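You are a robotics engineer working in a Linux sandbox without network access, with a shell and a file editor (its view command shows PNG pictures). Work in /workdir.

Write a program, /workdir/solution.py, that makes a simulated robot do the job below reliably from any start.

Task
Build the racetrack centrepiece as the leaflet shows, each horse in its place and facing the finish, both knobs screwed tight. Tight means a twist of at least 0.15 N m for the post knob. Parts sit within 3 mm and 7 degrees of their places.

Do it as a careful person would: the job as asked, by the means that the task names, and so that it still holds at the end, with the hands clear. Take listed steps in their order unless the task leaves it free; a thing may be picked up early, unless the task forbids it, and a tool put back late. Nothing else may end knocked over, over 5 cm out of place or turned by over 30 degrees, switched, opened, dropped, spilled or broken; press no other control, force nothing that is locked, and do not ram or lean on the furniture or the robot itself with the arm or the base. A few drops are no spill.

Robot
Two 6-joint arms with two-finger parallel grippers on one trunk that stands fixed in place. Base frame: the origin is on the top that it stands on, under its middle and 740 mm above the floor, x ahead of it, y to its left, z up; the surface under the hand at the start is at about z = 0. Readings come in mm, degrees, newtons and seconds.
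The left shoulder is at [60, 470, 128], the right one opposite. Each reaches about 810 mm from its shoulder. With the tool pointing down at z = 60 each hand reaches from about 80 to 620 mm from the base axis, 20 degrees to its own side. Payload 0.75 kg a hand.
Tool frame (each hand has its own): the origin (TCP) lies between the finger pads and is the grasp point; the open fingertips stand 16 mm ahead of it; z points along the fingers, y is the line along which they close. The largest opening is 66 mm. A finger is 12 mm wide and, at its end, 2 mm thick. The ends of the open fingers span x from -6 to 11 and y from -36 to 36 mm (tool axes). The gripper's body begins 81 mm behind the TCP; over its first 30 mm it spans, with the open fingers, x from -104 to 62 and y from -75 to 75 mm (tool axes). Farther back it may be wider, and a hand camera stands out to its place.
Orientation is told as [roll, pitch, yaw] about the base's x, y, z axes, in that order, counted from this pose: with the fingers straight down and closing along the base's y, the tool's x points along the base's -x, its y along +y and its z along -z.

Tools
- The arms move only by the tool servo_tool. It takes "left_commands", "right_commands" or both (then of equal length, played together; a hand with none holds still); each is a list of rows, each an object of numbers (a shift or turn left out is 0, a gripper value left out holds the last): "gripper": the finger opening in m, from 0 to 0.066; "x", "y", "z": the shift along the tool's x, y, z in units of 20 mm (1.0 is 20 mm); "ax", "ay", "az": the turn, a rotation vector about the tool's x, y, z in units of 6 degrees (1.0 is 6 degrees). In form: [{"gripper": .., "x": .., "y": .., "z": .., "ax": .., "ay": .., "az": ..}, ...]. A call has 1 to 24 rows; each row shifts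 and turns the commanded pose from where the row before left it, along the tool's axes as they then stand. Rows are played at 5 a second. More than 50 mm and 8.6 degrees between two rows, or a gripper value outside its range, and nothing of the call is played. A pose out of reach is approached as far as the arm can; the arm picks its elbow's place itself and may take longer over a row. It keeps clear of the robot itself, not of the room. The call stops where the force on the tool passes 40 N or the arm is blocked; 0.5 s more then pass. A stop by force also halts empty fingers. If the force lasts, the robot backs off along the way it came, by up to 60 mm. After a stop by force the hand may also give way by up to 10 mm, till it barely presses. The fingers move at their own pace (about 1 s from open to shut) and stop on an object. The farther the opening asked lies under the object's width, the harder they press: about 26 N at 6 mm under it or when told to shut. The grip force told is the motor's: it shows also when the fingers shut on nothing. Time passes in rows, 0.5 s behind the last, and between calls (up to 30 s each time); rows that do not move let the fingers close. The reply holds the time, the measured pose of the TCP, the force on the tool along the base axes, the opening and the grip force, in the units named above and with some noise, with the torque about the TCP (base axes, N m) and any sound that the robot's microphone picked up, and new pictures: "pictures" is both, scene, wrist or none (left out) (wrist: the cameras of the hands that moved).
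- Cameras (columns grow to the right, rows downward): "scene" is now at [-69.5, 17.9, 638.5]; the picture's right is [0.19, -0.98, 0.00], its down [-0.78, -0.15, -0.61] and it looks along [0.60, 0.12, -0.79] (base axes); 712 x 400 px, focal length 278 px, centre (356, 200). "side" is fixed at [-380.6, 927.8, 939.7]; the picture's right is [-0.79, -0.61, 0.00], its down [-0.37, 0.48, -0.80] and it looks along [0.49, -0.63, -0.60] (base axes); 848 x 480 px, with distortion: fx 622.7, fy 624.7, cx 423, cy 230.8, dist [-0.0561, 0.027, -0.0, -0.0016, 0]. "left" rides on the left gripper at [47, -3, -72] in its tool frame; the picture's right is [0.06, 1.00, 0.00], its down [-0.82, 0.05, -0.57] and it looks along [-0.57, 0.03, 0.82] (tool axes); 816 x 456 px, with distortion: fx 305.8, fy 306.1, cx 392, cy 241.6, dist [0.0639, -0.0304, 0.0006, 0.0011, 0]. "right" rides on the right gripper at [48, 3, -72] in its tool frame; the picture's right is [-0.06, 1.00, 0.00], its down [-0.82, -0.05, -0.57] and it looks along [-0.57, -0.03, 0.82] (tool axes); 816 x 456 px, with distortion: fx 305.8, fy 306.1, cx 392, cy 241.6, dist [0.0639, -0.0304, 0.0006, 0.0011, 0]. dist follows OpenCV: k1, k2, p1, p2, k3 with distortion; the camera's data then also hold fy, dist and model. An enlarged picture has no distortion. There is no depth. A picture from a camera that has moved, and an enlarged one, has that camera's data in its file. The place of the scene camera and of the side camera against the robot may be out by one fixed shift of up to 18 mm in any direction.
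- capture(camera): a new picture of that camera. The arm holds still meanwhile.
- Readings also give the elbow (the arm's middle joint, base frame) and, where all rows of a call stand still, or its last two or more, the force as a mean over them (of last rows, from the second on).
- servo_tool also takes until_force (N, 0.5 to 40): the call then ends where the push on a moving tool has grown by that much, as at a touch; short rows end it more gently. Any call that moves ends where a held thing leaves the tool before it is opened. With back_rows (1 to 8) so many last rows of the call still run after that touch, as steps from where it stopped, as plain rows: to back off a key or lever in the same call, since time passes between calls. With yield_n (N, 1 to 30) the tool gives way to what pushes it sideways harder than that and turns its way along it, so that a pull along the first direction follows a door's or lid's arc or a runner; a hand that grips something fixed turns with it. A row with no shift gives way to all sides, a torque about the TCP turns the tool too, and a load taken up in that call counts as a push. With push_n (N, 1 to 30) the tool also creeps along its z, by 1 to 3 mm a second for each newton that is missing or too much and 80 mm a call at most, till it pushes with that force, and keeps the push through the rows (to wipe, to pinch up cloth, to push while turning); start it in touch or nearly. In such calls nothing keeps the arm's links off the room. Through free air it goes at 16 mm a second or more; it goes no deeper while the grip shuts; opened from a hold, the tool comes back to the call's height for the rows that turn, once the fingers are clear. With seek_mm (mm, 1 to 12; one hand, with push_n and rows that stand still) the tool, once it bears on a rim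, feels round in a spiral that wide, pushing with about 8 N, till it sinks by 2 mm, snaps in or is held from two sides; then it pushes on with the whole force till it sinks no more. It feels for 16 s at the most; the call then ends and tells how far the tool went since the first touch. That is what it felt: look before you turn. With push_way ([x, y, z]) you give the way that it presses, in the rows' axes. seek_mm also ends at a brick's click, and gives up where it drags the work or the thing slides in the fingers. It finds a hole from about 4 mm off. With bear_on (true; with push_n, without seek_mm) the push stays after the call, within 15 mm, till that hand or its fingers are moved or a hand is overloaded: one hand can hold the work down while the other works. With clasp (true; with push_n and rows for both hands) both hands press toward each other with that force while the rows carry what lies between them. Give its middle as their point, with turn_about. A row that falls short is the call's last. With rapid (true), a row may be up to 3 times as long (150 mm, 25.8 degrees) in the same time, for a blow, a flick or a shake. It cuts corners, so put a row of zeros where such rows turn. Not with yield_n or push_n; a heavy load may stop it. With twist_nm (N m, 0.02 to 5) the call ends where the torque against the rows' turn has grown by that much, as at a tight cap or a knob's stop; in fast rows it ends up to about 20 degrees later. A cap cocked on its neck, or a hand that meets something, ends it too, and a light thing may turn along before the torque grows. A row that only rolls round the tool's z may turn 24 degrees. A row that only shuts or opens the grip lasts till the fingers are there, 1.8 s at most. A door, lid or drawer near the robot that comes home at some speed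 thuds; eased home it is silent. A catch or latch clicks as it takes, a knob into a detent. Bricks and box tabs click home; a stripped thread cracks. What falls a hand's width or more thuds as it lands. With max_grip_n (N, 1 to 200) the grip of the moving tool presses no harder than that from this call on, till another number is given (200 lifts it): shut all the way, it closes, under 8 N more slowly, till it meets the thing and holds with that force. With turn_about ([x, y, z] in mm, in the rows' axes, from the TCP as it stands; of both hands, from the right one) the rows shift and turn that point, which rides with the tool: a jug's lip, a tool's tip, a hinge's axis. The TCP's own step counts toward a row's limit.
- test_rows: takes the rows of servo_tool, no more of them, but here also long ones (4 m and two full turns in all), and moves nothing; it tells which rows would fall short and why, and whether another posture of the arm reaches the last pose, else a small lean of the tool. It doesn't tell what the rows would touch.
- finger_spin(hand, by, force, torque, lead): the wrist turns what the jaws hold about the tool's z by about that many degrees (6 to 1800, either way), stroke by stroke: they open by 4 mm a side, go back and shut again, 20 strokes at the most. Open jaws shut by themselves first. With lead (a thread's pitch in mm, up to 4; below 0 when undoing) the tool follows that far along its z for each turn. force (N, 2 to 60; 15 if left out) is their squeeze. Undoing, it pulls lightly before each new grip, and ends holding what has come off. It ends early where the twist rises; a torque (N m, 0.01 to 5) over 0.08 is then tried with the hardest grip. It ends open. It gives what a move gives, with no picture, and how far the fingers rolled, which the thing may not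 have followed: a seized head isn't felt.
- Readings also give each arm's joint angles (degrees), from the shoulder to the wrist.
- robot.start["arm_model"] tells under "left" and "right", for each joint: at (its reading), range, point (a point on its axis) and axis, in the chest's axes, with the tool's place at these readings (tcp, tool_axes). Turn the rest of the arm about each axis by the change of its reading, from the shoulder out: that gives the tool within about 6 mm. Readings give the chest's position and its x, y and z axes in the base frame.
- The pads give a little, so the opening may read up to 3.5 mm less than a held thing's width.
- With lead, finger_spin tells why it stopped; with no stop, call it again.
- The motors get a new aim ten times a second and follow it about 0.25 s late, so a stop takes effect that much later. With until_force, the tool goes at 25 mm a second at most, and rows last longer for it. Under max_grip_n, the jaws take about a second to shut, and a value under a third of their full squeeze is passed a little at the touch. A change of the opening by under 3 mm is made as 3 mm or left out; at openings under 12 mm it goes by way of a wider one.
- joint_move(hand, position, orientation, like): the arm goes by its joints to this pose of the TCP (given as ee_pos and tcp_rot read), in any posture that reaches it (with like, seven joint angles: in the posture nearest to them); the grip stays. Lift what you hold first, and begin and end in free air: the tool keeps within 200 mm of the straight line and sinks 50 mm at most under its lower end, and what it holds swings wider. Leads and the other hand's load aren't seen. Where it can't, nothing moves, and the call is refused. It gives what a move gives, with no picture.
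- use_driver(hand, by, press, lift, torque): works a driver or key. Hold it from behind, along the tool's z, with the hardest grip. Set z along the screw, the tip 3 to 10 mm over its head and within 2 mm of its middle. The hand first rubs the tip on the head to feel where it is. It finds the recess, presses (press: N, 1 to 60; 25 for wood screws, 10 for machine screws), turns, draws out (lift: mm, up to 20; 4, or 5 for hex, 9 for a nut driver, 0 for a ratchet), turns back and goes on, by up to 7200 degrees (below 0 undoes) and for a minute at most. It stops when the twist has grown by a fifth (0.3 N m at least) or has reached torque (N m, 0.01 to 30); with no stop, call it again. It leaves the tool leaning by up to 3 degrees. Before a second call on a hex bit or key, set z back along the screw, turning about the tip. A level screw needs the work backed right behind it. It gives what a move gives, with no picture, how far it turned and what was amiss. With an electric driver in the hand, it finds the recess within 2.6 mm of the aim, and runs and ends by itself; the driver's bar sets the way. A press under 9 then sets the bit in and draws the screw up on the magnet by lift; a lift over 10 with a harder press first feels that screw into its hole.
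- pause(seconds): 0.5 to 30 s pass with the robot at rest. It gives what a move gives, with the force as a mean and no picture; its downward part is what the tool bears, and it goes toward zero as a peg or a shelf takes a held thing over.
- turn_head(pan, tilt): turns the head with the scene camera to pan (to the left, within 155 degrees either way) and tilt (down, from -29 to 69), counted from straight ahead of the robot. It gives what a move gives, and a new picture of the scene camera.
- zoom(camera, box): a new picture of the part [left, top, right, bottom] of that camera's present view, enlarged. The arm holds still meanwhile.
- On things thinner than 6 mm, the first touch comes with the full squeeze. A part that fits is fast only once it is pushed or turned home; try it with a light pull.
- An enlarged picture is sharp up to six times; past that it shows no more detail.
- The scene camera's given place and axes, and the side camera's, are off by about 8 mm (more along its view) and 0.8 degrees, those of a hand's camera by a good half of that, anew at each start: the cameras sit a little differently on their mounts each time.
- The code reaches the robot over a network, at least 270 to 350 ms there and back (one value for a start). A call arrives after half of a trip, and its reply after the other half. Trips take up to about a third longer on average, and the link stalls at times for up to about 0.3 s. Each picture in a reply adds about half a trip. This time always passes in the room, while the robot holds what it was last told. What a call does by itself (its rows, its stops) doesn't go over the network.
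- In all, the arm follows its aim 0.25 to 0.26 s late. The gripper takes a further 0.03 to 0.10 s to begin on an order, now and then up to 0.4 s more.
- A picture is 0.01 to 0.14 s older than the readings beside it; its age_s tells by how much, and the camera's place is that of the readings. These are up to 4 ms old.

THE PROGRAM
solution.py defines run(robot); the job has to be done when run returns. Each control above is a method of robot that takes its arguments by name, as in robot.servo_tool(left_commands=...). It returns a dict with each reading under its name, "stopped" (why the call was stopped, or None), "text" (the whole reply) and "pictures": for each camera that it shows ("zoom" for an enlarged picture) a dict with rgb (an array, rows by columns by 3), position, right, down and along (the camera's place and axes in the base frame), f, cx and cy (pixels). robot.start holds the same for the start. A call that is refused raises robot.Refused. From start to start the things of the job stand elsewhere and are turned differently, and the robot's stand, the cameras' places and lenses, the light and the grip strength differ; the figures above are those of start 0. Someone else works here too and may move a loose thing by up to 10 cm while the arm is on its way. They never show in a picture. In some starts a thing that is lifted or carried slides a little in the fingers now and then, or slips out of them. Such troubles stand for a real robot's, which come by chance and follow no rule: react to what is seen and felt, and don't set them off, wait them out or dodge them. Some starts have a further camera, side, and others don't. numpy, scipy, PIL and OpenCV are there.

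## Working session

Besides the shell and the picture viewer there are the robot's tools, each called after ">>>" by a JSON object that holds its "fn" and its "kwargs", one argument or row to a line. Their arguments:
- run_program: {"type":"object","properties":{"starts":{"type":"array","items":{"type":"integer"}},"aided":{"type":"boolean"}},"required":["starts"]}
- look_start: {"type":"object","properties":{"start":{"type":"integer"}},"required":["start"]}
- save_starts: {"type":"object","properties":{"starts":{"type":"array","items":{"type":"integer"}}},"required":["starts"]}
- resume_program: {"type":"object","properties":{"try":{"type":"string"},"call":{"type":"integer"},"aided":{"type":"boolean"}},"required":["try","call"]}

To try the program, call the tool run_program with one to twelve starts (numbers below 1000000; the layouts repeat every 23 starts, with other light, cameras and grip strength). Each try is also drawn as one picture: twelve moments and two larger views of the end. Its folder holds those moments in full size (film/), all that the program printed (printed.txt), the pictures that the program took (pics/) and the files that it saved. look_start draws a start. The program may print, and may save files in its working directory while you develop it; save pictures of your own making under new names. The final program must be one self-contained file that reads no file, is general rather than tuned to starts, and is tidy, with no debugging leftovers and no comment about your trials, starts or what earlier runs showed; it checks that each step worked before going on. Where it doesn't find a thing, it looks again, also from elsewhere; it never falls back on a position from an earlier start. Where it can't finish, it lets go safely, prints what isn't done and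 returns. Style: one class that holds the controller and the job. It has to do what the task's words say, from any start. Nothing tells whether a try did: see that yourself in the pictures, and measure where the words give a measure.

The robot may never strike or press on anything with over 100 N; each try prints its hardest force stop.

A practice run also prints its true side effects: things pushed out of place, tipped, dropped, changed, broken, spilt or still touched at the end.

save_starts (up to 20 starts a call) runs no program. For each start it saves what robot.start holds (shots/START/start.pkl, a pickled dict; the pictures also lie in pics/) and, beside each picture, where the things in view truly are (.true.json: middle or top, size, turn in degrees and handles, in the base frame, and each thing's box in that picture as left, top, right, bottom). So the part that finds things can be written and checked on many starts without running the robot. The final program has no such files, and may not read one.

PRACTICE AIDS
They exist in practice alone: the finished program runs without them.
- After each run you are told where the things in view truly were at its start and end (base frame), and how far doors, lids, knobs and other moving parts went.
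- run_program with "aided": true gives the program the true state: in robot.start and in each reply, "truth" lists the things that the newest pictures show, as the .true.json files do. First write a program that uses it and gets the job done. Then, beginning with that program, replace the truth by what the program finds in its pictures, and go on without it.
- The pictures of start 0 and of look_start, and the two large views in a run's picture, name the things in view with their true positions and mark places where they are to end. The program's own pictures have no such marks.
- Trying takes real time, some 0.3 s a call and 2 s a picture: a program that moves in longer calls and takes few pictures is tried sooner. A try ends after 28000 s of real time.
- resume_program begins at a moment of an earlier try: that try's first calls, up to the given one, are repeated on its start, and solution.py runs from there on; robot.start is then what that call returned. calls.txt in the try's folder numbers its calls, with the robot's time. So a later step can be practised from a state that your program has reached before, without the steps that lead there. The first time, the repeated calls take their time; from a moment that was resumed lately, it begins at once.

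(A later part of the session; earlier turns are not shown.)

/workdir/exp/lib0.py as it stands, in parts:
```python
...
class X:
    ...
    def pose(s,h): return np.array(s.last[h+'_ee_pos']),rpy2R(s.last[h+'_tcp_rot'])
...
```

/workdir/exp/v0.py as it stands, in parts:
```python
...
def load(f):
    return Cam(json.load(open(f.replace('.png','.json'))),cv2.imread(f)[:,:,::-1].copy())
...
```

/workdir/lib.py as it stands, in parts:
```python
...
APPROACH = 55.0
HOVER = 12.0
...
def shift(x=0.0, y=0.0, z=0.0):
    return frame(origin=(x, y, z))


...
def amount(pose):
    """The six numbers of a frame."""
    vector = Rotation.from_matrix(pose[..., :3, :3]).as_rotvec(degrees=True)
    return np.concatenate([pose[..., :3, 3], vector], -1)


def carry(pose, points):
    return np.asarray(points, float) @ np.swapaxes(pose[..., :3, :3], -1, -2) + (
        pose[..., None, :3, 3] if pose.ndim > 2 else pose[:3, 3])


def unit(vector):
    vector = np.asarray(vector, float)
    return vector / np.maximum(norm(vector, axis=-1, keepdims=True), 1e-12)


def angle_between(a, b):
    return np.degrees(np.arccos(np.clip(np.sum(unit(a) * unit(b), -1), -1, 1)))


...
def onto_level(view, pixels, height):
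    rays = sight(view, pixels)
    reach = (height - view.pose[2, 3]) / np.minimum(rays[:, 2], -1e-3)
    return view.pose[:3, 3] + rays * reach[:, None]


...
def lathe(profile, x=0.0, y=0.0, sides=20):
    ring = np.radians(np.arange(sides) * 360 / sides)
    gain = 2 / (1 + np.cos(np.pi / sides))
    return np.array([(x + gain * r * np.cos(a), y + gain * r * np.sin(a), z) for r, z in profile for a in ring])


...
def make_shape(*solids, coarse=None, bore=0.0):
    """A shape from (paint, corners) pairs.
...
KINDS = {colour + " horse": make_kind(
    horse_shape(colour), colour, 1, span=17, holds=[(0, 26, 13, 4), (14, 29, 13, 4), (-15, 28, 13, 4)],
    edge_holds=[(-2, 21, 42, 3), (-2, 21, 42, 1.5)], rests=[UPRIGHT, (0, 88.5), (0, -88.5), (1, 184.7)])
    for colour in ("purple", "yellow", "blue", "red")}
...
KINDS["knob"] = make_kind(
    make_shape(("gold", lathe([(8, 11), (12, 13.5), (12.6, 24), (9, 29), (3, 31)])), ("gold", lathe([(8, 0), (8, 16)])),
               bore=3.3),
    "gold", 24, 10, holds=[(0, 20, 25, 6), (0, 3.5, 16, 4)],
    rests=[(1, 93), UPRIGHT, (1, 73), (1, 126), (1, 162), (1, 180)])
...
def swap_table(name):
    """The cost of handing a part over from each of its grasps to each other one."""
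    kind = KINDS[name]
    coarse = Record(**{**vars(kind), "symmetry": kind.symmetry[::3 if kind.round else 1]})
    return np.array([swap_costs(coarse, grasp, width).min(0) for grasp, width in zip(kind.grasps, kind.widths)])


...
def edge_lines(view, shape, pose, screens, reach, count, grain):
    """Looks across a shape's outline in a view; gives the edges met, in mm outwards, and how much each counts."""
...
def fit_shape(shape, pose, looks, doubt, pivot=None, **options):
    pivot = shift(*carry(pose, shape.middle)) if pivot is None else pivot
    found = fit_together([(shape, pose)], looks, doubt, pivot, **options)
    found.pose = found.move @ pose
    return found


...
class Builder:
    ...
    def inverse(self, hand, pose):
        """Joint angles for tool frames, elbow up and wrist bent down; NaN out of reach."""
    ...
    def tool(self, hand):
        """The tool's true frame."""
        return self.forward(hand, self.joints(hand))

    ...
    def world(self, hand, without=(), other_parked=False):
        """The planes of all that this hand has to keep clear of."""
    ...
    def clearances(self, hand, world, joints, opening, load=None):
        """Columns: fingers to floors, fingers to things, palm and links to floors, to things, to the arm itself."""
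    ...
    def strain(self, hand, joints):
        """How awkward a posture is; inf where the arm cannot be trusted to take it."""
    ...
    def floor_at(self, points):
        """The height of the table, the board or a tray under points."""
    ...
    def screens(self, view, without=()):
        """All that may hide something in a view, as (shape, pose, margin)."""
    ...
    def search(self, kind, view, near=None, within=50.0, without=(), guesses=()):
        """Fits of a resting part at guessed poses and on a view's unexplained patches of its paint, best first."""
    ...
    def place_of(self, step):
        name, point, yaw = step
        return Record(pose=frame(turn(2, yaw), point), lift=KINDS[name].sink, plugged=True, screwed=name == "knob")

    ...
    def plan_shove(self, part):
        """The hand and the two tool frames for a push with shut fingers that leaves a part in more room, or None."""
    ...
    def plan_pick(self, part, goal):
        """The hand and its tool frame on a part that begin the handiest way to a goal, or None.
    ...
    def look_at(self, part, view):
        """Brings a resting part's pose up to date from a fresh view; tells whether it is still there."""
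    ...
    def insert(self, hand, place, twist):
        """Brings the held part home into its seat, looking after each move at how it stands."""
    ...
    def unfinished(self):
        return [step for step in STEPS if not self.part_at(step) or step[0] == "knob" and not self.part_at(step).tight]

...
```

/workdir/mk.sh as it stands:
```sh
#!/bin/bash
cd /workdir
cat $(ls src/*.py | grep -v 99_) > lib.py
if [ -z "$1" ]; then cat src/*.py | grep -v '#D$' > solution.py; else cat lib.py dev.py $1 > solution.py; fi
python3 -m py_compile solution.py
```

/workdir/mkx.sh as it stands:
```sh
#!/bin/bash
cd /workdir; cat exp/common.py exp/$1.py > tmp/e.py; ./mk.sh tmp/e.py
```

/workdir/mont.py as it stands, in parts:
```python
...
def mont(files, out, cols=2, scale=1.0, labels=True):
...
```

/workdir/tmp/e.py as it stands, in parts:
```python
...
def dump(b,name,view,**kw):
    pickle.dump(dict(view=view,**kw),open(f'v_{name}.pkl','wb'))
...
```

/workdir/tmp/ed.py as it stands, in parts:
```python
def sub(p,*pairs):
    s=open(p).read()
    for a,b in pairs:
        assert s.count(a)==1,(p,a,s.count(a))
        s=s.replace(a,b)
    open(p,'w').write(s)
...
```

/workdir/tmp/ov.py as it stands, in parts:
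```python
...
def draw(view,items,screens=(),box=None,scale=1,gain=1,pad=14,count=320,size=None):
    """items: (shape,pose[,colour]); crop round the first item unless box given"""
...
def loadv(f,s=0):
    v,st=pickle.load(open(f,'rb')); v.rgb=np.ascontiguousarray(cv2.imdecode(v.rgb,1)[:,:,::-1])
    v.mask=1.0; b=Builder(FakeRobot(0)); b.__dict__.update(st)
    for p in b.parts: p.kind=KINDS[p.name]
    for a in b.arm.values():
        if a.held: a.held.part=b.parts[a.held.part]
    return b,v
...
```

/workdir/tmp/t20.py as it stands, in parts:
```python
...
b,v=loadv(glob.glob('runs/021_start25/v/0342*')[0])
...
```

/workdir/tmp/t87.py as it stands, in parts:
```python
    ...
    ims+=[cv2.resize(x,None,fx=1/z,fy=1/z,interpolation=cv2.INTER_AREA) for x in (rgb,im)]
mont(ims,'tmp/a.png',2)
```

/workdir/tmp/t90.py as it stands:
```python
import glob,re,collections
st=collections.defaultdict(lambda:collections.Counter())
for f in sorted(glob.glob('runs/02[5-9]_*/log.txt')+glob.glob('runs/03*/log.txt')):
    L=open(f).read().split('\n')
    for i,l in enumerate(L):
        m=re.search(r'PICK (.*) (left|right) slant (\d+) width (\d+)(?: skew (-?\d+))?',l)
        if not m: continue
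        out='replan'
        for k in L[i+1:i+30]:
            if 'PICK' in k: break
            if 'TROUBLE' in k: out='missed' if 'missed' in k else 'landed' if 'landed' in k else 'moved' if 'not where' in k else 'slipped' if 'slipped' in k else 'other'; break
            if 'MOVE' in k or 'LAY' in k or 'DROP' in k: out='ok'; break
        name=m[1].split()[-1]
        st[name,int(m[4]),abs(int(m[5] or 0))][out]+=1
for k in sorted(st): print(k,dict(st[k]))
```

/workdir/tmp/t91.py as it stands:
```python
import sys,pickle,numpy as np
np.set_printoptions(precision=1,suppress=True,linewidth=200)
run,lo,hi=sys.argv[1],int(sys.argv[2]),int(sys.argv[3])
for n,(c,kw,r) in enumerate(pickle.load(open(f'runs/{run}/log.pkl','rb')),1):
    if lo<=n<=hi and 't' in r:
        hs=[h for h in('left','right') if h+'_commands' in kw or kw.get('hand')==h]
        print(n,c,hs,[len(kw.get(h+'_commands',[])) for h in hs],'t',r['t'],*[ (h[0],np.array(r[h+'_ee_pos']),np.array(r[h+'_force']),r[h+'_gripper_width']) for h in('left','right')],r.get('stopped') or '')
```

```bash
cd /workdir && cat > tmp/t92.py <<'E'
import glob,re,pickle,numpy as np
for f in sorted(glob.glob('runs/02[5-9]_*/log.txt')+glob.glob('runs/03*/log.txt')):
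    L=open(f).read().split('\n'); name=None; log=None
    for i,l in enumerate(L):
        m=re.search(r'PICK (.*) (left|right) slant (\d+) width (\d+)',l)
        if m: name,w=m[1].split()[-1],m[4]
        m=re.search(r'\[(\d+)\] MOVE (\w+) cost ([\d.]+) handover',l)
        if not m: continue
        t=next((k for k in L[i+1:i+6] if 'taker' in k),'')
        v=re.findall(r'\] \[([^\]]*)\]',t)
        if log is None:
            try: log=pickle.load(open(f.replace('log.txt','log.pkl'),'rb'))
            except Exception: break
        h=m[2]; o='left' if h=='right' else 'right'; res=''
        for n in range(int(m[1]),min(int(m[1])+18,len(log))):
            c,kw,r=log[n]
            if len(kw.get(h+'_commands',[]))==1 and 'gripper' in kw[h+'_commands'][0]:
                res='giver %.1f/%.0f taker %.1f'%(r[h+'_gripper_width'],kw[h+'_commands'][0]['gripper']*1000,r[o+'_gripper_width']); break
        print(f[5:-8].replace('start',''),name,w,m[3],t[8:12],np.array(v[0].split(),float)[:3].round(1) if v else '',res)
E
python3 tmp/t92.py | sort -k2,2 -s | awk '{printf "%s%s", $0, (NR%2?"  |  ":"\n")}' | sed 's/giver //g; s/taker //g; s/  */ /g'
```

```text
027_50 banner 26 9.8 0.73 [-0.9 -0.3 3.6] 35.9/36 16.9 | 027_50 banner 26 5.4 0.87 [ 0.9 -0.2 -0.3] 28.1/28 16.9
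027_54 banner 26 8.2 0.88 [-0.1 -1.1 -0.6] 35.7/36 16.7 | 030_55 banner 18 9.6 0.93 [-3. -0.4 1.7] 28.0/28 24.9
030_55 banner 18 5.1 0.95 [-3. -2.1 1.2] 36.1/36 17.1 | 025_31 bush 23 6.2 0.59 [ 0.4 0.2 -1. ] 33.0/33 27.6
025_32 bush 23 8.4 0.70 [-1. 0.1 -1.4] 32.8/33 27.7 | 026_34 bush 23 5.9 0.72 [ 0.7 0.9 -1.8] 33.1/33 26.9
027_48 bush 23 6.7 0.77 [-0.6 1. -4.8] 33.0/33 27.5 | 027_50 bush 23 6.1 0.80 [ 1.1 0.7 -1.9] 32.8/33 27.6
027_54 bush 23 5.9 0.68 [ 0.1 -0.5 -1.8] 33.1/33 27.7 | 027_57 bush 23 5.8 37.2/37 65.9
030_54 bush 23 6.4 0.81 [ 1.9 2.8 -0.4] 33.1/33 27.4 | 030_55 bush 23 8.5 37.0/37 65.5
030_55 bush 23 8.8 0.76 [ 0.5 -1.1 -3.8] 32.8/33 26.9 | 030_57 bush 23 5.9 37.2/37 65.9
031_103 bush 23 6.0 0.70 [ 0.3 1. -1.8] 33.3/33 26.9 | 031_95 bush 51 11.2 0.75 [-0.2 1.5 0.8] 61.0/61 23.2
031_95 bush 51 5.9 0.69 [ 0.4 -2.3 -0.5] 33.2/33 27.6 | 032_103 bush 23 5.7 0.69 [ 2.7 -0.3 -2.2] 33.3/33 26.9
027_48 fence 24 5.2 0.90 [-4.2 0.6 4.6] 33.9/34 7.7 | 027_48 fence 24 9.2 0.73 [-0.3 0.8 2.8] 33.9/34 8.8
027_50 fence 24 5.6 0.82 [-1.7 3.4 5.2] 34.1/34 8.8 | 027_50 fence 24 9.9 0.77 [1.3 0.6 2.1] 34.1/34 9.1
027_50 fence 24 5.5 0.88 [-2.9 0.6 2.9] 20.0/20 9.1 | 027_53 fence 24 5.4 0.87 [-2.6 0.2 3.8] 33.9/34 9.0
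027_54 fence 24 10.0 0.81 [-1.3 3.6 0.2] 33.8/34 8.7 | 027_54 fence 24 5.6 0.93 [-0.3 -2.1 1.2] 19.8/20 8.7
027_57 fence 24 10.0 0.73 [0.3 2.3 1. ] 33.8/34 8.8 | 027_57 fence 24 5.6 0.82 [-2. 0.3 5. ] 19.7/20 8.8
027_57 fence 24 10.0 0.65 [-3. -1.9 3.2] 33.8/34 8.8 | 027_57 fence 24 5.5 0.89 [-2.6 1.6 1.7] 19.7/20 8.8
030_53 fence 24 5.6 38.1/38 65.9 | 030_53 fence 10 7.0 0.91 [ 5.5 1.7 -3.3] 19.8/20 9.0
030_54 fence 24 9.9 0.77 [-1.7 2.5 -1. ] 33.8/34 8.7 | 030_54 fence 24 5.5 0.90 [-0.6 -2.1 0.4] 19.8/20 8.7
030_55 fence 10 5.0 0.84 [ 6. 3.8 -0.8] 19.9/20 9.0 | 030_69 fence 24 5.5 0.61 [-5.1 -1.8 2.5] 33.8/34 8.8
030_69 fence 10 10.0 0.67 [-2. -0.4 0.4] 19.8/20 8.8 | 030_69 fence 10 5.5 0.89 [-0.5 -0.7 0.6] 19.8/20 8.8
030_72 fence 10 10.1 0.60 [-2.6 3.4 0. ] 19.8/20 9.0 | 031_97 fence 10 6.4 0.67 [ 0.4 -5. 2. ] 19.7/20 8.8
027_54 horse 13 7.3 0.86 [ 1.2 -1.2 1.4] 23.2/23 11.4 | 027_57 horse 13 6.3 0.90 [ 7.8 0.6 -0.6] 23.1/23 11.1
030_53 horse 42 9.9 0.85 [ 0.6 -1.4 -0.1] 52.2/52 11.2 | 030_53 horse 42 5.5 0.83 [ 0.4 -1. -0.4] 23.4/23 11.2
030_54 horse 13 7.2 0.90 [ 1.2 -0.6 1.4] 23.2/23 11.0 | 030_54 horse 42 6.4 0.82 [0.2 0.4 2.8] 52.4/52 11.4
030_57 horse 42 7.6 0.91 [-0.6 0. 0.8] 52.3/52 11.3 | 030_69 horse 42 9.9 0.91 [-2.1 -1.1 -0.2] 52.5/52 11.4
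025_25 knob 16 10.4 0.73 [ 0.3 -3.8 -4.4] 26.0/26 24.4 | 025_25 knob 16 12.6 0.91 [-1.5 -0.3 3.2] 
025_25 knob 16 9.6 0.75 [ 0.3 -3.9 7.6] 26.0/26 22.8 | 025_27 knob 16 10.7 0.88 [ 0.5 -0.4 0.7] 26.0/26 23.4
025_27 knob 16 12.3 0.86 [-0.3 -0.3 0.7] 26.0/26 23.5 | 025_30 knob 16 12.4 0.76 [-0.5 0.7 1.8] 25.8/26 23.1
025_30 knob 16 10.1 0.88 [ 0.1 -0.6 2.2] 25.8/26 23.0 | 025_31 knob 16 9.9 0.79 [-1.2 -2.2 2.6] 25.7/26 22.9
025_31 knob 16 12.2 0.86 [-2.1 2. -1.1] 25.7/26 22.9 | 025_32 knob 16 10.7 0.74 [-1.5 -3.3 -2.6] 25.9/26 24.5
025_32 knob 16 11.6 0.92 [-1.4 2.9 1.9] 25.9/26 23.4 | 026_23 knob 16 15.6 0.76 [-2.6 2.1 1. ] 25.8/26 22.4
026_23 knob 16 10.2 0.76 [-1.4 1.4 1.8] 25.8/26 22.4 | 026_23 knob 16 11.2 0.81 [-3.9 1.1 0.9] 25.8/26 23.0
026_34 knob 16 19.9 0.84 [-0.1 0.7 1.8] 25.8/26 22.7 | 026_34 knob 16 11.9 0.93 [-0.4 -1.2 2.7] 26.2/26 22.8
026_47 knob 16 17.3 0.87 [-0.5 -0. 1.3] 25.7/26 22.7 | 026_47 knob 16 10.1 0.91 [-0.6 -1. 3.8] 25.7/26 22.7
026_49 knob 16 17.8 0.81 [-2.7 3.3 3.7] 25.7/26 22.6 | 026_49 knob 16 10.2 0.82 [-1.5 2.8 1.7] 26.1/26 22.6
026_51 knob 16 10.7 0.92 [0.4 0.7 1.8] 25.7/26 22.4 | 026_51 knob 16 9.8 0.94 [-0.4 0.2 1.4] 25.7/26 22.6
026_52 knob 16 12.1 0.75 [-2.2 -1.5 6.8] 25.7/26 22.4 | 026_52 knob 16 11.6 0.86 [-1.2 1.6 3.6] 25.7/26 22.4
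026_56 knob 16 11.0 0.89 [-1.6 -0.9 3. ] 25.8/26 23.0 | 026_56 knob 16 12.1 0.75 [-0.5 1.4 3. ] 25.8/26 23.0
031_101 knob 16 10.0 0.89 [-1.4 0.5 1.8] 25.9/26 23.0 | 031_101 knob 16 11.6 0.84 [ 0.9 -0.2 3.4] 25.9/26 23.0
031_102 knob 16 11.8 0.91 [-1.1 0.1 2.7] 25.8/26 23.0 | 031_92 knob 16 15.4 0.86 [-0.8 1.2 5.2] 25.8/26 22.3
031_92 knob 16 10.1 0.79 [-2.1 2. 0.3] 25.8/26 22.5 | 031_93 knob 16 17.8 0.78 [ 0.4 -1.1 2. ] 25.9/26 23.2
031_93 knob 25 12.4 0.86 [-1.3 -2.4 3.3] 35.4/35 22.7 | 031_94 knob 16 10.1 0.90 [-0. 2.1 2.8] 25.6/26 22.4
031_95 knob 16 17.8 0.82 [-3. 4.1 2.6] 25.9/26 22.6 | 031_95 knob 16 9.9 0.88 [-2.4 2.8 0.7] 25.9/26 23.0
031_96 knob 16 10.3 0.94 [-0.9 -0.5 3.1] 25.7/26 22.4 | 031_96 knob 16 12.2 0.84 [-0.9 1.1 1.1] 25.7/26 23.1
031_97 knob 16 11.1 | 031_97 knob 16 12.6 0.87 [-0.2 0.8 3.1] 25.8/26 22.8
031_97 knob 16 11.0 0.90 [-0.8 0.2 4.3] 25.5/26 22.8 | 031_98 knob 16 12.1 0.92 [-1. 0.6 2.3] 26.0/26 23.1
031_98 knob 16 12.6 0.81 [0. 0.1 4.5] 25.7/26 22.9 | 031_99 knob 16 12.3 0.88 [-0.9 -1. 4.5] 25.8/26 22.7
031_99 knob 16 9.7 0.87 [0.2 1.1 3.4] 25.8/26 23.0 | 032_100 knob 16 9.7 0.89 [-0.3 -0.3 2.5] 26.1/26 22.7
032_100 knob 16 11.6 0.87 [-0.6 0.1 2.1] 26.0/26 22.7 | 032_103 knob 16 20.4 0.78 [-0.8 0.5 3.1] 25.8/26 23.1
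032_103 knob 16 11.8 0.84 [-1.8 0.8 3.9] 25.8/26 22.8 | 032_13 knob 16 12.7 0.84 [-1.2 -0.9 4.7] 26.1/26 22.4
032_14 knob 16 17.6 0.74 [-1.2 -0. 2.2] 15.3/26 25.7 | 032_14 knob 16 16.2 0.89 [-1.2 -1.1 3. ] 25.9/26 22.3
032_16 knob 16 10.3 0.92 [0.6 1.3 3.3] 25.6/26 22.6 | 032_16 knob 16 10.0 0.91 [-0.8 0. 1.6] 25.8/26 22.4
032_17 knob 16 9.9 0.79 [-0.7 0.2 1.8] 25.8/26 22.5 | 032_17 knob 16 12.2 0.66 [-0.2 0.4 1.2] 25.8/26 23.1
032_19 knob 16 10.5 0.84 [0.1 1. 3.4] 25.8/26 23.1 | 032_19 knob 16 10.5 0.82 [0.1 1.7 3.2] 25.8/26 23.1
032_20 knob 16 12.7 0.76 [-2.6 0.6 5. ] 26.5/26 23.0 | 032_20 knob 16 12.3 0.80 [0.2 1. 1.7] 26.0/26 23.0
032_21 knob 16 11.9 0.78 [-0.4 0.7 0.6] 25.8/26 23.2 | 032_21 knob 16 12.9 0.84 [ 0.9 -1. 0.5] 25.8/26 23.2
027_48 podium 38 9.2 0.86 [-3.6 -1.4 -2.6] 48.4/48 36.5 | 027_50 podium 38 6.4 0.83 [1. 0.8 0.7] 48.6/48 36.9
031_102 podium 38 15.8 0.83 [0.6 0.5 3.6] 48.2/48 36.4 | 031_102 podium 38 10.4 0.78 [-0.6 2.1 2.4] 48.4/48 36.4
031_103 podium 38 5.7 0.93 [-1.1 1.3 0.3] 47.9/48 37.1 | 031_95 podium 38 11.2 0.82 [-0. -0. 0.2] 48.2/48 36.4
031_95 podium 38 5.2 0.88 [-1.3 0.8 1.9] 48.2/48 36.5 | 032_103 podium 38 9.0 0.83 [-1. 0.7 0.5] 47.6/48 36.4
032_17 podium 38 12.8 0.88 [-0.8 -0.4 -1.2] 47.4/48 36.0 | 032_17 podium 38 6.9 0.83 [ 0.5 -1.1 0.6] 48.0/48 36.3
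027_48 post 16 5.0 0.85 [1.9 1.2 6.9] 25.7/26 14.7 | 027_50 post 16 5.0 0.90 [-0.8 -0.2 0.2] 26.0/26 15.1
027_53 post 16 5.0 0.73 [-1.1 0.9 -0.7] 25.9/26 15.0 | 030_53 post 16 5.0 0.77 [-3.6 0.4 -0.3] 25.9/26 15.0
030_54 post 16 5.7 0.85 [-2. -0.2 0.6] 25.8/26 14.8 | 030_69 post 16 5.1 0.84 [-1.2 -0. 0.4] 25.7/26 14.8
027_53 trophy 22 5.3 0.77 [-0.9 -0.9 3.1] 31.7/32 23.4 | 030_53 trophy 22 5.6 0.79 [-1.8 2.9 2. ] 31.7/32 24.0
```

```bash
cd /workdir
cat tmp/t85.py; cat > tmp/t93.py <<'E'
import sys,glob,time; sys.path.insert(0,'tmp')
from ov import *
np.set_printoptions(precision=1,suppress=True,linewidth=200)
# options for picking: run:view:name
for a in sys.argv[1:]:
    r,n,name=a.split(':'); b,v=loadv(glob.glob(f'runs/{r}/v/{int(n):04d}_*')[0]); b.permitted=lambda *a:True; b.failed=[]
    step=next(s for s in b.unfinished() if s[0]==name)
    for p in b.parts:
        if p.name==name and p.pose is not None and p.step is None:
            t=time.time(); plan=b.plan_pick(p,b.place_of(step)); t=time.time()-t
            print(name,p.pose[:3,3],'in leaflet',(inv(b.leaflet)@p.pose)[:3,3],(inv(b.leaflet)@p.pose)[:3,2],'bench',(inv(b.bench)@p.pose)[:3,3],'%.1fs'%t)
            if plan:
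                q=b.inverse(plan.hand,np.array([plan.tool,plan.tool@shift(z=-APPROACH),shift(z=HOVER)@plan.tool]))
                print('  ',plan.hand,'w',plan.width,'cost %.1f'%plan.cost,'skew',amount(plan.skew)[3].round(),'slant %.0f'%angle_between(plan.tool[:3,2],(0,0,-1)),'strain',b.strain(plan.hand,q),'room',b.clearances(plan.hand,b.world(plan.hand,[p],True),q,plan.width+12).min(0))
            sh=b.plan_shove(p)
            if sh: print('   shove',sh.hand,(sh.end-sh.start)[:3,3],'%.1f'%sh.cost)
E
python3 tmp/t93.py 032_start14:583:knob 032_start14:817:knob
```

```text
import sys,glob,re,time; sys.path.insert(0,'tmp')
from ov import *
for run in sys.argv[1:]:
    L=open(f'runs/{run}/log.txt').read().split('\n'); last=None; seen=[]
    for l in L:
        if 'examined' in l and float(l.split()[1])>.44: last=np.array(l.split('[')[-1].strip('] ').split(),float)
        m=re.match(r'\[(\d+)\] TROUBLE (?:no (.*) can be|the fingers landed on the (.*)|the (.*) was missed)',l)
        if m and last is not None and all(norm(last[:3]-s)>15 for s in seen):
            seen.append(last[:3]); n=int(m[1]); name=m[2] or m[3] or m[4]
            f=[f for f in sorted(glob.glob(f'runs/{run}/v/*.pkl')) if int(f.split('/')[-1][:4])<=n][-1]
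            b,v=loadv(f); b.permitted=lambda *a:True; b.failed=[]
            p=min([p for p in b.parts if p.name==name and p.step is None],key=lambda p:0 if p.pose is None else 1+norm(p.pose[:3,3]-last[:3])); p.pose=motion(last)
            st=[s for s in b.unfinished() if s[0]==name][0]
            pl=b.plan_pick(p,b.place_of(st)); t=time.time(); s=b.plan_shove(p)
            print(run,n,name,last.round(),'bench',carry(inv(b.bench),last[:3])[:2].round(),'depth %.0f'%b.depth_of(p),'pick',pl and round(pl.cost),'| %.1fs'%(time.time()-t),s and (s.hand,round(s.cost),(s.end-s.start)[:2,3].round(),angle_between(s.start[:3,2],(0,0,-1)).round(), s.start[2,3].round()))
knob [667.  276.6  13.1] in leaflet [-245.9   81.2   13.2] [-0.1  1.  -0.1] bench [-367.8  287.7   -6.8] 1.6s
   left w 16 cost 24.8 skew -12.0 slant 34 strain [0.3 0.2 0.4] room [ 1.1  9.3 37.6 12.7 60.1]
knob [636.1 297.2  12.8] in leaflet [-264.3   48.9   13. ] [ 0.8 -0.6 -0.1] bench [-386.2  255.5   -7. ] 0.2s
   left w 16 cost 19.9 skew 0.0 slant 19 strain [0.8 1.  0.8] room [ 3.4  7.4 47.6 12.  47.9]
   shove left [-36.1  36.1   0. ] 9.9
knob [634.9 297.2   8.3] in leaflet [-264.2   47.7    8.5] [ 0.8 -0.6 -0.1] bench [-386.   254.2  -11.5] 0.6s
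   left w 16 cost 24.7 skew -12.0 slant 17 strain [1.  1.5 1.1] room [ 1.  23.7 49.3 11.5 47. ]
   shove left [-51.   0.   0.] 12.3
```

```bash
cd /workdir && cat > tmp/t94.py <<'E'
import sys,glob,re,os,pickle; sys.path.insert(0,'tmp')
from ov import *
np.set_printoptions(precision=2,suppress=True,linewidth=200)
# collect wrist views just before a successful grip, per kind
cases=[]
for f in sorted(glob.glob('runs/03[12]*/log.txt')):
    run=f[:-8]; L=open(f).read().split('\n'); vs=sorted(os.listdir(run+'/v'))
    for i,l in enumerate(L):
        m=re.match(r'\[(\d+)\] PICK (knob|trophy|podium|banner) (left|right)',l)
        if not m: continue
        nxt=next((k for k in L[i+1:i+20] if k.startswith('[')),'')
        if 'MOVE' not in nxt: continue
        v=next(x for x in vs if int(x[:4])>int(m[1]) and x[5:-4]==m[3])
        b,v=loadv(run+'/v/'+v); at=np.array(l.split('at [')[1].split(']')[0].split(),float)
        p=min([p for p in b.parts if p.name==m[2] and p.pose is not None],key=lambda p:norm(p.pose[:3,3]-at))
        if not b.look_at(p,v): continue
        cases.append((run,m[2],p.pose,v,b.screens(v,[p]),float(b.floor_at(p.pose[:3,3]))))
pickle.dump(cases,open('tmp/cases_rest.pkl','wb'))
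for name in ('knob','trophy','podium','banner'):
    for up in (0,1):
        z=[(carry(c[2],KINDS[name].shape.corners)[:,2].min()-c[5], carry(fit_shape(KINDS[name].shape,c[2],[(c[3],c[4])],(3,3,6,0,0,1)).pose,KINDS[name].shape.corners)[:,2].min()-c[5]) for c in cases if c[1]==name and (c[2][2,2]>.99)==up]
        if z: print(name,up,len(z),np.mean(z,0),np.std(z,0))
E
time python3 tmp/t94.py 2>&1 | grep -v "^  "
```

```text
Traceback (most recent call last):
FileNotFoundError: [Errno 2] No such file or directory: 'runs/032_start18/v'
real	2m4.034s
user	1m50.769s
sys	0m3.859s
```

```bash
cd /workdir && sed -i "s/^    run=f\[:-8\]; L=/    if 'start18' in f: continue\n    run=f[:-8]; L=/" tmp/t94.py; time python3 tmp/t94.py 2>&1 | grep -v "^  "
```

```text
knob 0 41 [-2.3  -2.95] [1.71 2.43]
knob 1 39 [-4.29 -6.26] [0.89 1.36]
trophy 1 20 [-2.43 -3.3 ] [1.26 1.98]
podium 0 3 [0.47 0.49] [0.68 0.7 ]
podium 1 30 [-4.93 -5.03] [5.58 5.62]
banner 1 22 [3.35 3.78] [23.3  23.21]
real	2m15.363s
user	2m8.158s
sys	0m3.791s
```

```bash
cd /workdir && cat > tmp/t95.py <<'E'
import sys,pickle; sys.path.insert(0,'tmp')
from ov import *
np.set_printoptions(precision=2,suppress=True,linewidth=200)
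cases=[c for c in pickle.load(open('tmp/cases_rest.pkl','rb')) if c[1]=='knob']
def test(head,neck=8):
    sh=make_shape(("gold", lathe(head)), ("gold", lathe([(neck, 0), (neck, 16)])),bore=3.3); out=[]
    for up in (0,1):
        r=[]
        for c in cases:
            if (c[2][2,2]>.99)==up and abs(c[2][2,2])<.2 or up and c[2][2,2]>.99:
                f=fit_shape(sh,c[2],[(c[3],c[4])],(3,3,6,0,0,3)); r.append((carry(f.pose,sh.corners)[:,2].min()-c[5],f.score*10))
        out+=[np.median(r,0),np.std(r,0)[0].round(2)]
    print(head,neck,*out)
    return sh
sh=test([(8, 11), (12, 13.5), (12.6, 24), (9, 29), (3, 31)])
test([(8, 11), (12, 13.5), (12.2, 24), (9, 29), (3, 31)])
test([(8, 11), (12, 13.5), (12.4, 22), (9, 29), (3, 31)])
test([(8, 11), (12, 14), (12.4, 22), (9, 28), (3, 31)])
# residuals along the profile
R=[]
for c in cases:
    if abs(c[2][2,2])<.2:
        f=fit_shape(sh,c[2],[(c[3],c[4])],(3,3,6,0,0,3)); rim=edge_lines(c[3],sh,f.pose,c[4],1.5,200,.4)
        w=rim.weight*(np.abs(rim.place)<1.5); k=w.argmax(1); L=carry(inv(f.pose),rim.points)
        R+=[(l[2],norm(l[:2]),p[j]) for l,p,j,ww in zip(L,rim.place,k,w) if ww[j]>.4]
R=np.array(R)
print([(z,len(s),round(float(np.median(s)),2)) for z in range(0,32,2) if len(s:=R[(R[:,0]>=z-1)&(R[:,0]<z+1),2])>5])
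ims=[draw(c[3],[(sh,c[2],(255,0,255))],c[4],size=(300,300),count=60,pad=12) for c in cases[:12]]
mont(ims,'tmp/a.png',6)
E
rm -f tmp/a.png; time python3 tmp/t95.py 2>&1 | grep -v "^  "
```

```text
[(8, 11), (12, 13.5), (12.6, 24), (9, 29), (3, 31)] 8 [-2.25  7.49] 2.42 [-6.39  8.27] 1.35
[(8, 11), (12, 13.5), (12.2, 24), (9, 29), (3, 31)] 8 [-1.15  7.8 ] 2.39 [-3.82  8.08] 1.29
[(8, 11), (12, 13.5), (12.4, 22), (9, 29), (3, 31)] 8 [-1.03  7.  ] 2.69 [-2.03  8.53] 1.21
[(8, 11), (12, 14), (12.4, 22), (9, 28), (3, 31)] 8 [0.64 6.94] 2.35 [-1.45  8.47] 1.33
[(0, 970, 0.22), (2, 130, -0.22), (4, 106, -0.17), (6, 84, -0.13), (8, 48, -0.08), (10, 26, -0.22), (12, 37, -0.02), (14, 745, -0.28), (16, 122, -0.18), (18, 144, -0.32), (20, 126, -0.41), (22, 143, -0.47), (24, 1166, 0.02), (26, 82, 0.14), (28, 164, 0.14), (30, 261, 0.04)]
real	0m9.230s
user	0m8.724s
sys	0m0.490s
```

View /workdir/tmp/a.png

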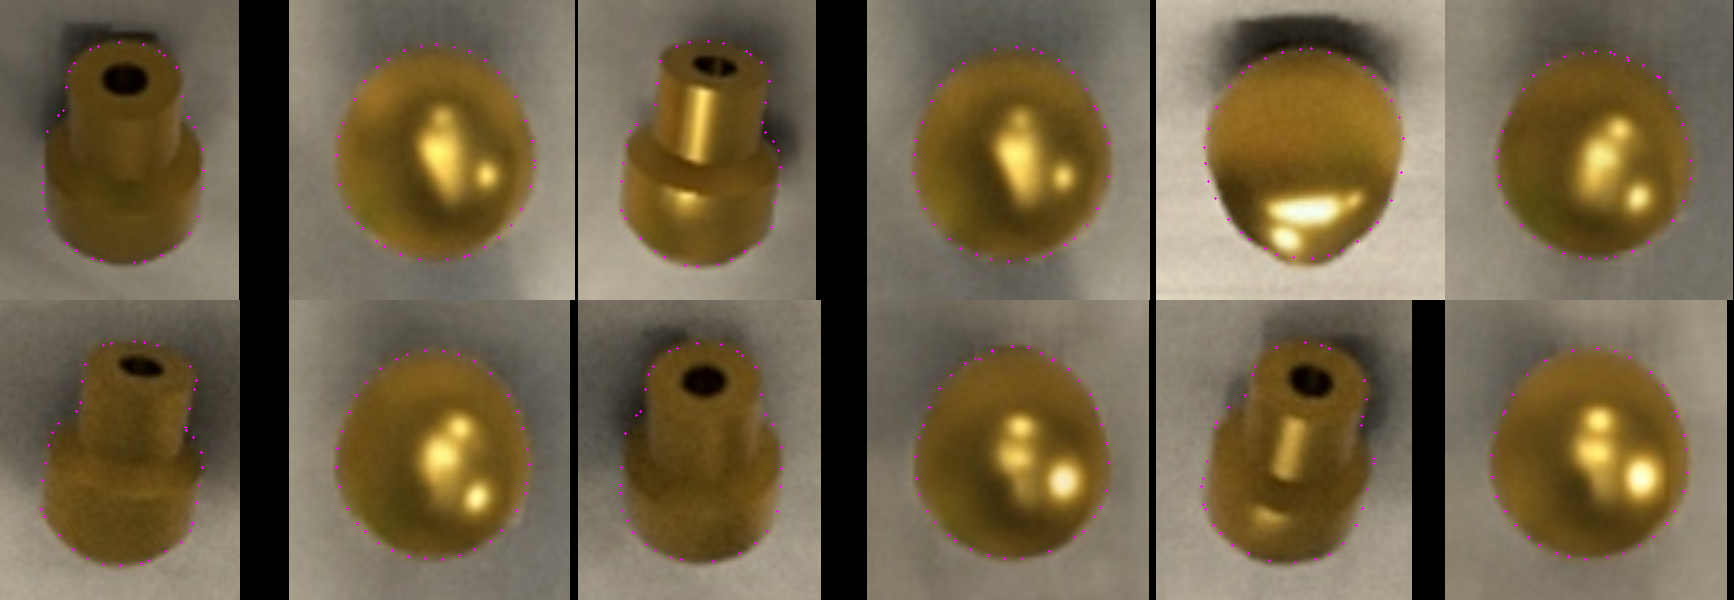

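```bash
cd /workdir && cat > tmp/t96.py <<'E'
import sys,pickle; sys.path.insert(0,'tmp')
from ov import *
from scipy.optimize import minimize
np.set_printoptions(precision=2,suppress=True,linewidth=200)
cases=[c for c in pickle.load(open('tmp/cases_rest.pkl','rb')) if c[1]=='knob']
def test(x):
    n,z0,r1,z1,r2,z2,r3,z3,r4,z4=x
    sh=make_shape(("gold", lathe([(n,z0),(r1,z1),(r2,z2),(r3,z3),(r4,z4)])), ("gold", lathe([(n, 0), (n, 16)])),bore=3.3); out=[]
    for up in (0,1):
        r=[]
        for c in cases:
            if (not up and abs(c[2][2,2])<.2) or up and c[2][2,2]>.99:
                p=c[2]; d=unit(c[3].pose[:3,3]-p[:3,3]); p=shift(*(d/d[2]*(c[5]-.5-carry(p,sh.corners)[:,2].min())))@p
                f=fit_shape(sh,p,[(c[3],c[4])],(2,2,3,0,0,4)); r.append((carry(f.pose,sh.corners)[:,2].min()-c[5],f.score*10))
        out+=[np.mean(r,0)]
    return np.array(out)
def cost(x):
    o=test(x); return -o[:,1].mean()+.05*np.sum((o[:,0]+.3)**2)
x=np.array([7.9,11,11.8,13.5,12.2,23.5,9,28.5,3,31]); print(test(x))
r=minimize(cost,x,method='Nelder-Mead',options=dict(maxfev=260,initial_simplex=np.r_[[x],x+np.diag([-.1,.5,-.2,.5,-.2,-.5,-.4,.5,-1,-.4])]))
print(r.x,test(r.x))
E
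time python3 tmp/t96.py 2>&1 | grep -v "^  "
```

```text
[[-0.25  7.68]
 [-1.83  8.26]]
[ 7.75 10.63 11.47 14.49 12.07 24.15  9.81 28.34  3.44 31.18] [[-0.03  8.25]
 [-0.72  8.42]]
real	5m12.858s
user	5m10.509s
sys	0m0.504s
```

```bash
cd /workdir && cat tmp/ed.py && cat > tmp/e1.py <<'E'
from ed import *
sub('src/02_shapes.py',
('''make_shape(("gold", lathe([(8, 11), (12, 13.5), (12.6, 24), (9, 29), (3, 31)])), ("gold", lathe([(8, 0), (8, 16)])),
               bore=3.3),
    "gold", 24, 10, holds=[(0, 20, 25, 6), (0, 3.5, 16, 4)],''',
'''make_shape(("gold", lathe([(7.9, 10.8), (11.7, 14.3), (12.2, 24), (9.7, 28.4), (3.4, 31)])),
               ("gold", lathe([(7.9, 0), (7.9, 16)])), bore=3.3),
    "gold", 24, 10, holds=[(0, 20, 25, 6), (0, 3.5, 16, 4), (0, 22, 25, 4.5)],'''))
E
python3 tmp/e1.py; cp lib.py tmp/lib_old.py; ./mkx.sh e9 >/dev/null; cat > tmp/t97.py <<'E'
import sys,time; sys.path.insert(0,'tmp'); sys.path.insert(0,'.')
import lib,lib_old,numpy as np
np.set_printoptions(precision=1,suppress=True,linewidth=220)
for L in (lib_old,lib):
    k=L.KINDS['knob']; t=time.time(); T=L.swap_table('knob'); print(len(k.grasps),'%.1f s'%(time.time()-t))
    sl=L.angle_between(k.grasps[:,:3,2],(0,0,-1)); tip=L.carry(k.grasps,[(0,0,16)])[:,0,2]
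    up=(sl<35)&(k.widths==25)
    for g in np.flatnonzero(k.widths==16): j=np.where(up,T[g],np.inf).argmin(); print('(%.0f: %.1f s%.0f z%.0f)'%(sl[g],T[g][up].min(),sl[j],tip[j]),end=' ')
    print()
E
python3 tmp/t97.py; cat src/65_screw.py
```

```text
def sub(p,*pairs):
    s=open(p).read()
    for a,b in pairs:
        assert s.count(a)==1,(p,a,s.count(a))
        s=s.replace(a,b)
    open(p,'w').write(s)
def between(p,a,b,new):
    s=open(p).read(); i=s.index(a); j=s.index(b,i) if b else len(s)
    open(p,'w').write(s[:i]+new+s[j:])
42 0.7 s
(180: inf s8 z14) (165: 2.2 s30 z15) (165: 2.8 s30 z15) (150: 1.2 s30 z15) (150: 1.2 s30 z15) (135: 0.7 s30 z15) (135: 0.8 s30 z15) (120: 0.6 s30 z15) (120: 0.8 s30 z15) (105: 1.2 s30 z15) (105: 2.3 s30 z15) (90: 2.7 s15 z14) (90: inf s8 z14) (75: inf s8 z14) 
70 1.6 s
(180: inf s8 z14) (165: 1.4 s30 z18) (165: 1.6 s30 z18) (150: 0.7 s30 z18) (150: 0.8 s30 z18) (135: 0.3 s30 z18) (135: 0.4 s30 z18) (120: 0.3 s30 z18) (120: 0.5 s0 z18) (105: 0.3 s0 z18) (105: 0.7 s30 z18) (90: 0.5 s15 z18) (90: 1.5 s15 z18) (75: 1.5 s30 z18) 

    # ------------------------------------------------------------ screwing a knob down

    def free_angles(self, hand, part, axis, grasp, angles, opening=KNOB_OPENING):
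        """At which angles, counted clockwise round a part's axis, a hand can stand in a grasp."""
        joints = self.inverse(hand, axis @ frame(turn(2, -angles)) @ grasp)
        free = np.isfinite(self.strain(hand, joints))
        if free.any():
            world = self.world(hand, [part], other_parked=True)
            free[free] = np.all(self.clearances(hand, world, joints[free], opening) > LEAST_ROOM, 1)
        return free

    def plan_stroke(self, part, knob):
        """The hand, grasp and angles that give a knob a long turn with little lean, or None."""
        angles, strokes = np.arange(0, 720, 6.0), []
        for hand, lean in product(HANDS, (0, 5, -5, 10, -10, 16, -16, 23, -23)):
            grasp = frame(turn(1, lean) @ TOOL_DOWN, (0, 0, 16)) @ shift(z=4 - FINGERTIPS)
            free = np.all([self.free_angles(hand, part, shift(z=rise) @ knob, grasp @ shift(z=-back), angles)
                           for rise, back in ((-THREAD, 0), (2, 0), (0, 28))], 0)
            for first, after in np.flatnonzero(np.diff(np.r_[False, free, False])).reshape(-1, 2):
                start, end = angles[first], angles[after - 1]
                strokes.append(Record(hand=hand, grasp=grasp, start=start, end=end, worth=end - start - 4 * abs(lean)))
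        return max((stroke for stroke in strokes if stroke.end > stroke.start + 20), key=lambda s: s.worth, default=None)

    def orbit(self, hand, knob, grasp, start, end):
        """Carries the tool round a knob's axis from one angle to another."""
        if not grasp[:2, 2:].any():
            return self.roll(hand, end - start)
        angles = np.linspace(start, end, int(abs(end - start) / 8) + 2)[1:]
        return self.follow(hand, self.inverse(hand, knob @ frame(turn(2, -angles)) @ grasp), rest=1)

    def catch_thread(self, hand):
        """Gives a knob that has been set on its stud a first turn under a light push."""
        held = self.arm[hand].held
        knob = shift(*(self.tool(hand) @ held.in_hand)[:3, 3])
        grasp, angles = inv(knob) @ self.tool(hand), np.arange(6, 250, 6.0)
        free = np.minimum.accumulate(self.free_angles(hand, held.part, knob, grasp @ shift(z=-28), angles))
        if free.any():
            self.orbit(hand, shift(z=-1.2) @ knob, grasp, 0, angles[free][-1])
        print("  catch", 6 * free.sum(), (inv(knob) @ self.tool(hand) @ held.in_hand)[:3, 3], self.reading[hand + "_force"])  #D

    def wind(self, stroke, knob, twists):
        """Turns a gripped knob until it is tight or the stroke ends, and notes the twists felt; gives the last angle."""
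        hand, angle = stroke.hand, stroke.start
        while angle < stroke.end and not self.is_tight(twists):
            step = min(20 if twists[-1] < SEATING else 3, stroke.end - angle)
            self.orbit(hand, knob, stroke.grasp, angle, angle + step)
            twists.append(-self.tool(hand)[:3, 2] @ self.reading[hand + "_torque"])
            angle += step
        print("  wind %.0f" % (angle - stroke.start), np.array(twists[-8:]), (inv(knob) @ self.tool(hand))[:3, 3], self.opening(hand))  #D
        return angle

    @staticmethod
    def is_tight(twists):
        return min(twists[-2:]) > WELL_TIGHT or min(twists[-5:]) > TIGHT

    def tighten(self, part, place):
        """Screws a knob down its stud, stroke by stroke, until the wrist feels it tight."""
        seat = self.pose_of(place)[2, 3]
        stroke = self.plan_stroke(part, shift(*part.pose[:3, 3]))
        if stroke is None:
            raise Trouble("no hand can turn the knob")
        hand, grasp = stroke.hand, frame(turn(2, -stroke.start)) @ stroke.grasp
        print(f"[{self.ncall}] TIGHTEN", hand, angle_between(grasp[:3, 2], (0, 0, -1)).round(), stroke.start, stroke.end, "t", self.reading["t"])  #D
        self.park(OTHER[hand])
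        self.travel(hand, self.inverse(hand, shift(*part.pose[:3, 3]) @ grasp @ shift(z=-28)), KNOB_OPENING)
        twists, seen, turned = [0.0], [], 0
        while turned < 1.5 * 360 * THREAD / PITCH and not part.tight:
            view = self.wrist_view(hand)
            fit = fit_shape(part.kind.shape, part.pose, [(view, self.screens(view, [part]))], (2.5, 2.5, 0.4, 0, 0, 0), passes=4)
            print("  knob %.2f" % fit.score, (fit.pose - part.pose)[:3, 3])  #D
            if fit.score < 0.4:
                self.back_off(hand, 28)
                raise Trouble("the knob is not on its stud", lost=part)
            seen.append(fit.pose[:2, 3])
            knob = shift(*(seen[0] + seen[-1]) / 2, part.pose[2, 3])
            if not turned:
                self.glide(hand, knob @ grasp, speed=8)
            self.nudge(hand, knob @ grasp)
            self.settle_on(hand, knob @ grasp, [(0, 0, 12)], 0.9, 2)
            self.grip(hand, 0)
            angle = self.wind(stroke, knob, twists)
            self.grip(hand, KNOB_OPENING)
            turned += angle - stroke.start
            part.pose[2, 3] = max(part.pose[2, 3] - (angle - stroke.start) / 360 * PITCH, seat)
            part.tight = self.is_tight(twists)
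            if not part.tight:
                self.orbit(hand, knob, stroke.grasp, angle, stroke.start)
        print("  turned", turned, part.tight)  #D
        self.back_off(hand, 28, rest=1)
        self.check_seat(hand, part, place, self.pose_of(place), 2.5)
```

```bash
cd /workdir && cat > tmp/t98.py <<'E'
import sys,glob; sys.path.insert(0,'tmp')
from ov import *
b,v=loadv('runs/032_start14/v/0615_left.pkl'); p=onto_level(v,[(507,78)],13)[0]; print(p,carry(inv(b.bench),p),carry(inv(b.leaflet),p))
E
python3 tmp/t98.py; cat tmp/t76.py
```

```text
[756.24 295.29  13.  ] [-393.15  375.36   -6.83] [-271.08  168.82   13.17]
import sys,glob; sys.path.insert(0,'tmp')
from ov import *
# crops round a point with the unexplained map: run:lo-hi:name:x,y,z[:max]
ims=[]
for a in sys.argv[1:]:
    r,rg,name,P,*mx=a.split(':'); lo,hi=map(int,rg.split('-')); P=np.array(eval(P),float); k=KINDS[name]; n=0
    for F in sorted(glob.glob(f'runs/{r}/v/*.pkl')):
        if lo<=int(F.split('/')[-1][:4])<=hi and '_z' not in F and n<int(mx[0] if mx else 4):
            b,v=loadv(F)
            if not (in_picture(v,project(v,P),10) and unit(P-v.pose[:3,3])@v.pose[:3,2]>.6): continue
            n+=1; px=project(v,P); s=(k.shape.radius+22)*v.focal[0]/norm(P-v.pose[:3,3])*1.2
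            M=np.array([[100/s,0,100-px[0]*100/s],[0,100/s,100-px[1]*100/s]])
            found=b.unexplained(k,v,b.screens(v))
            im=np.vstack([cv2.warpAffine(v.rgb[:,:,::-1],M,(200,200)),cv2.warpAffine(np.dstack([found*255]*3).astype(np.uint8),M,(200,200))])
            ims.append(cv2.putText(im,F.split('/')[-1][:-4],(3,212),0,.45,(0,255,255)))
mont(ims,'tmp/a.png',7)
```

```bash
cd /workdir && rm -f tmp/a.png; python3 tmp/t76.py 032_start14:612-811:knob:756,295,13:7 032_start14:1100-1322:knob:756,295,13:7
```

```text
(no output)
```

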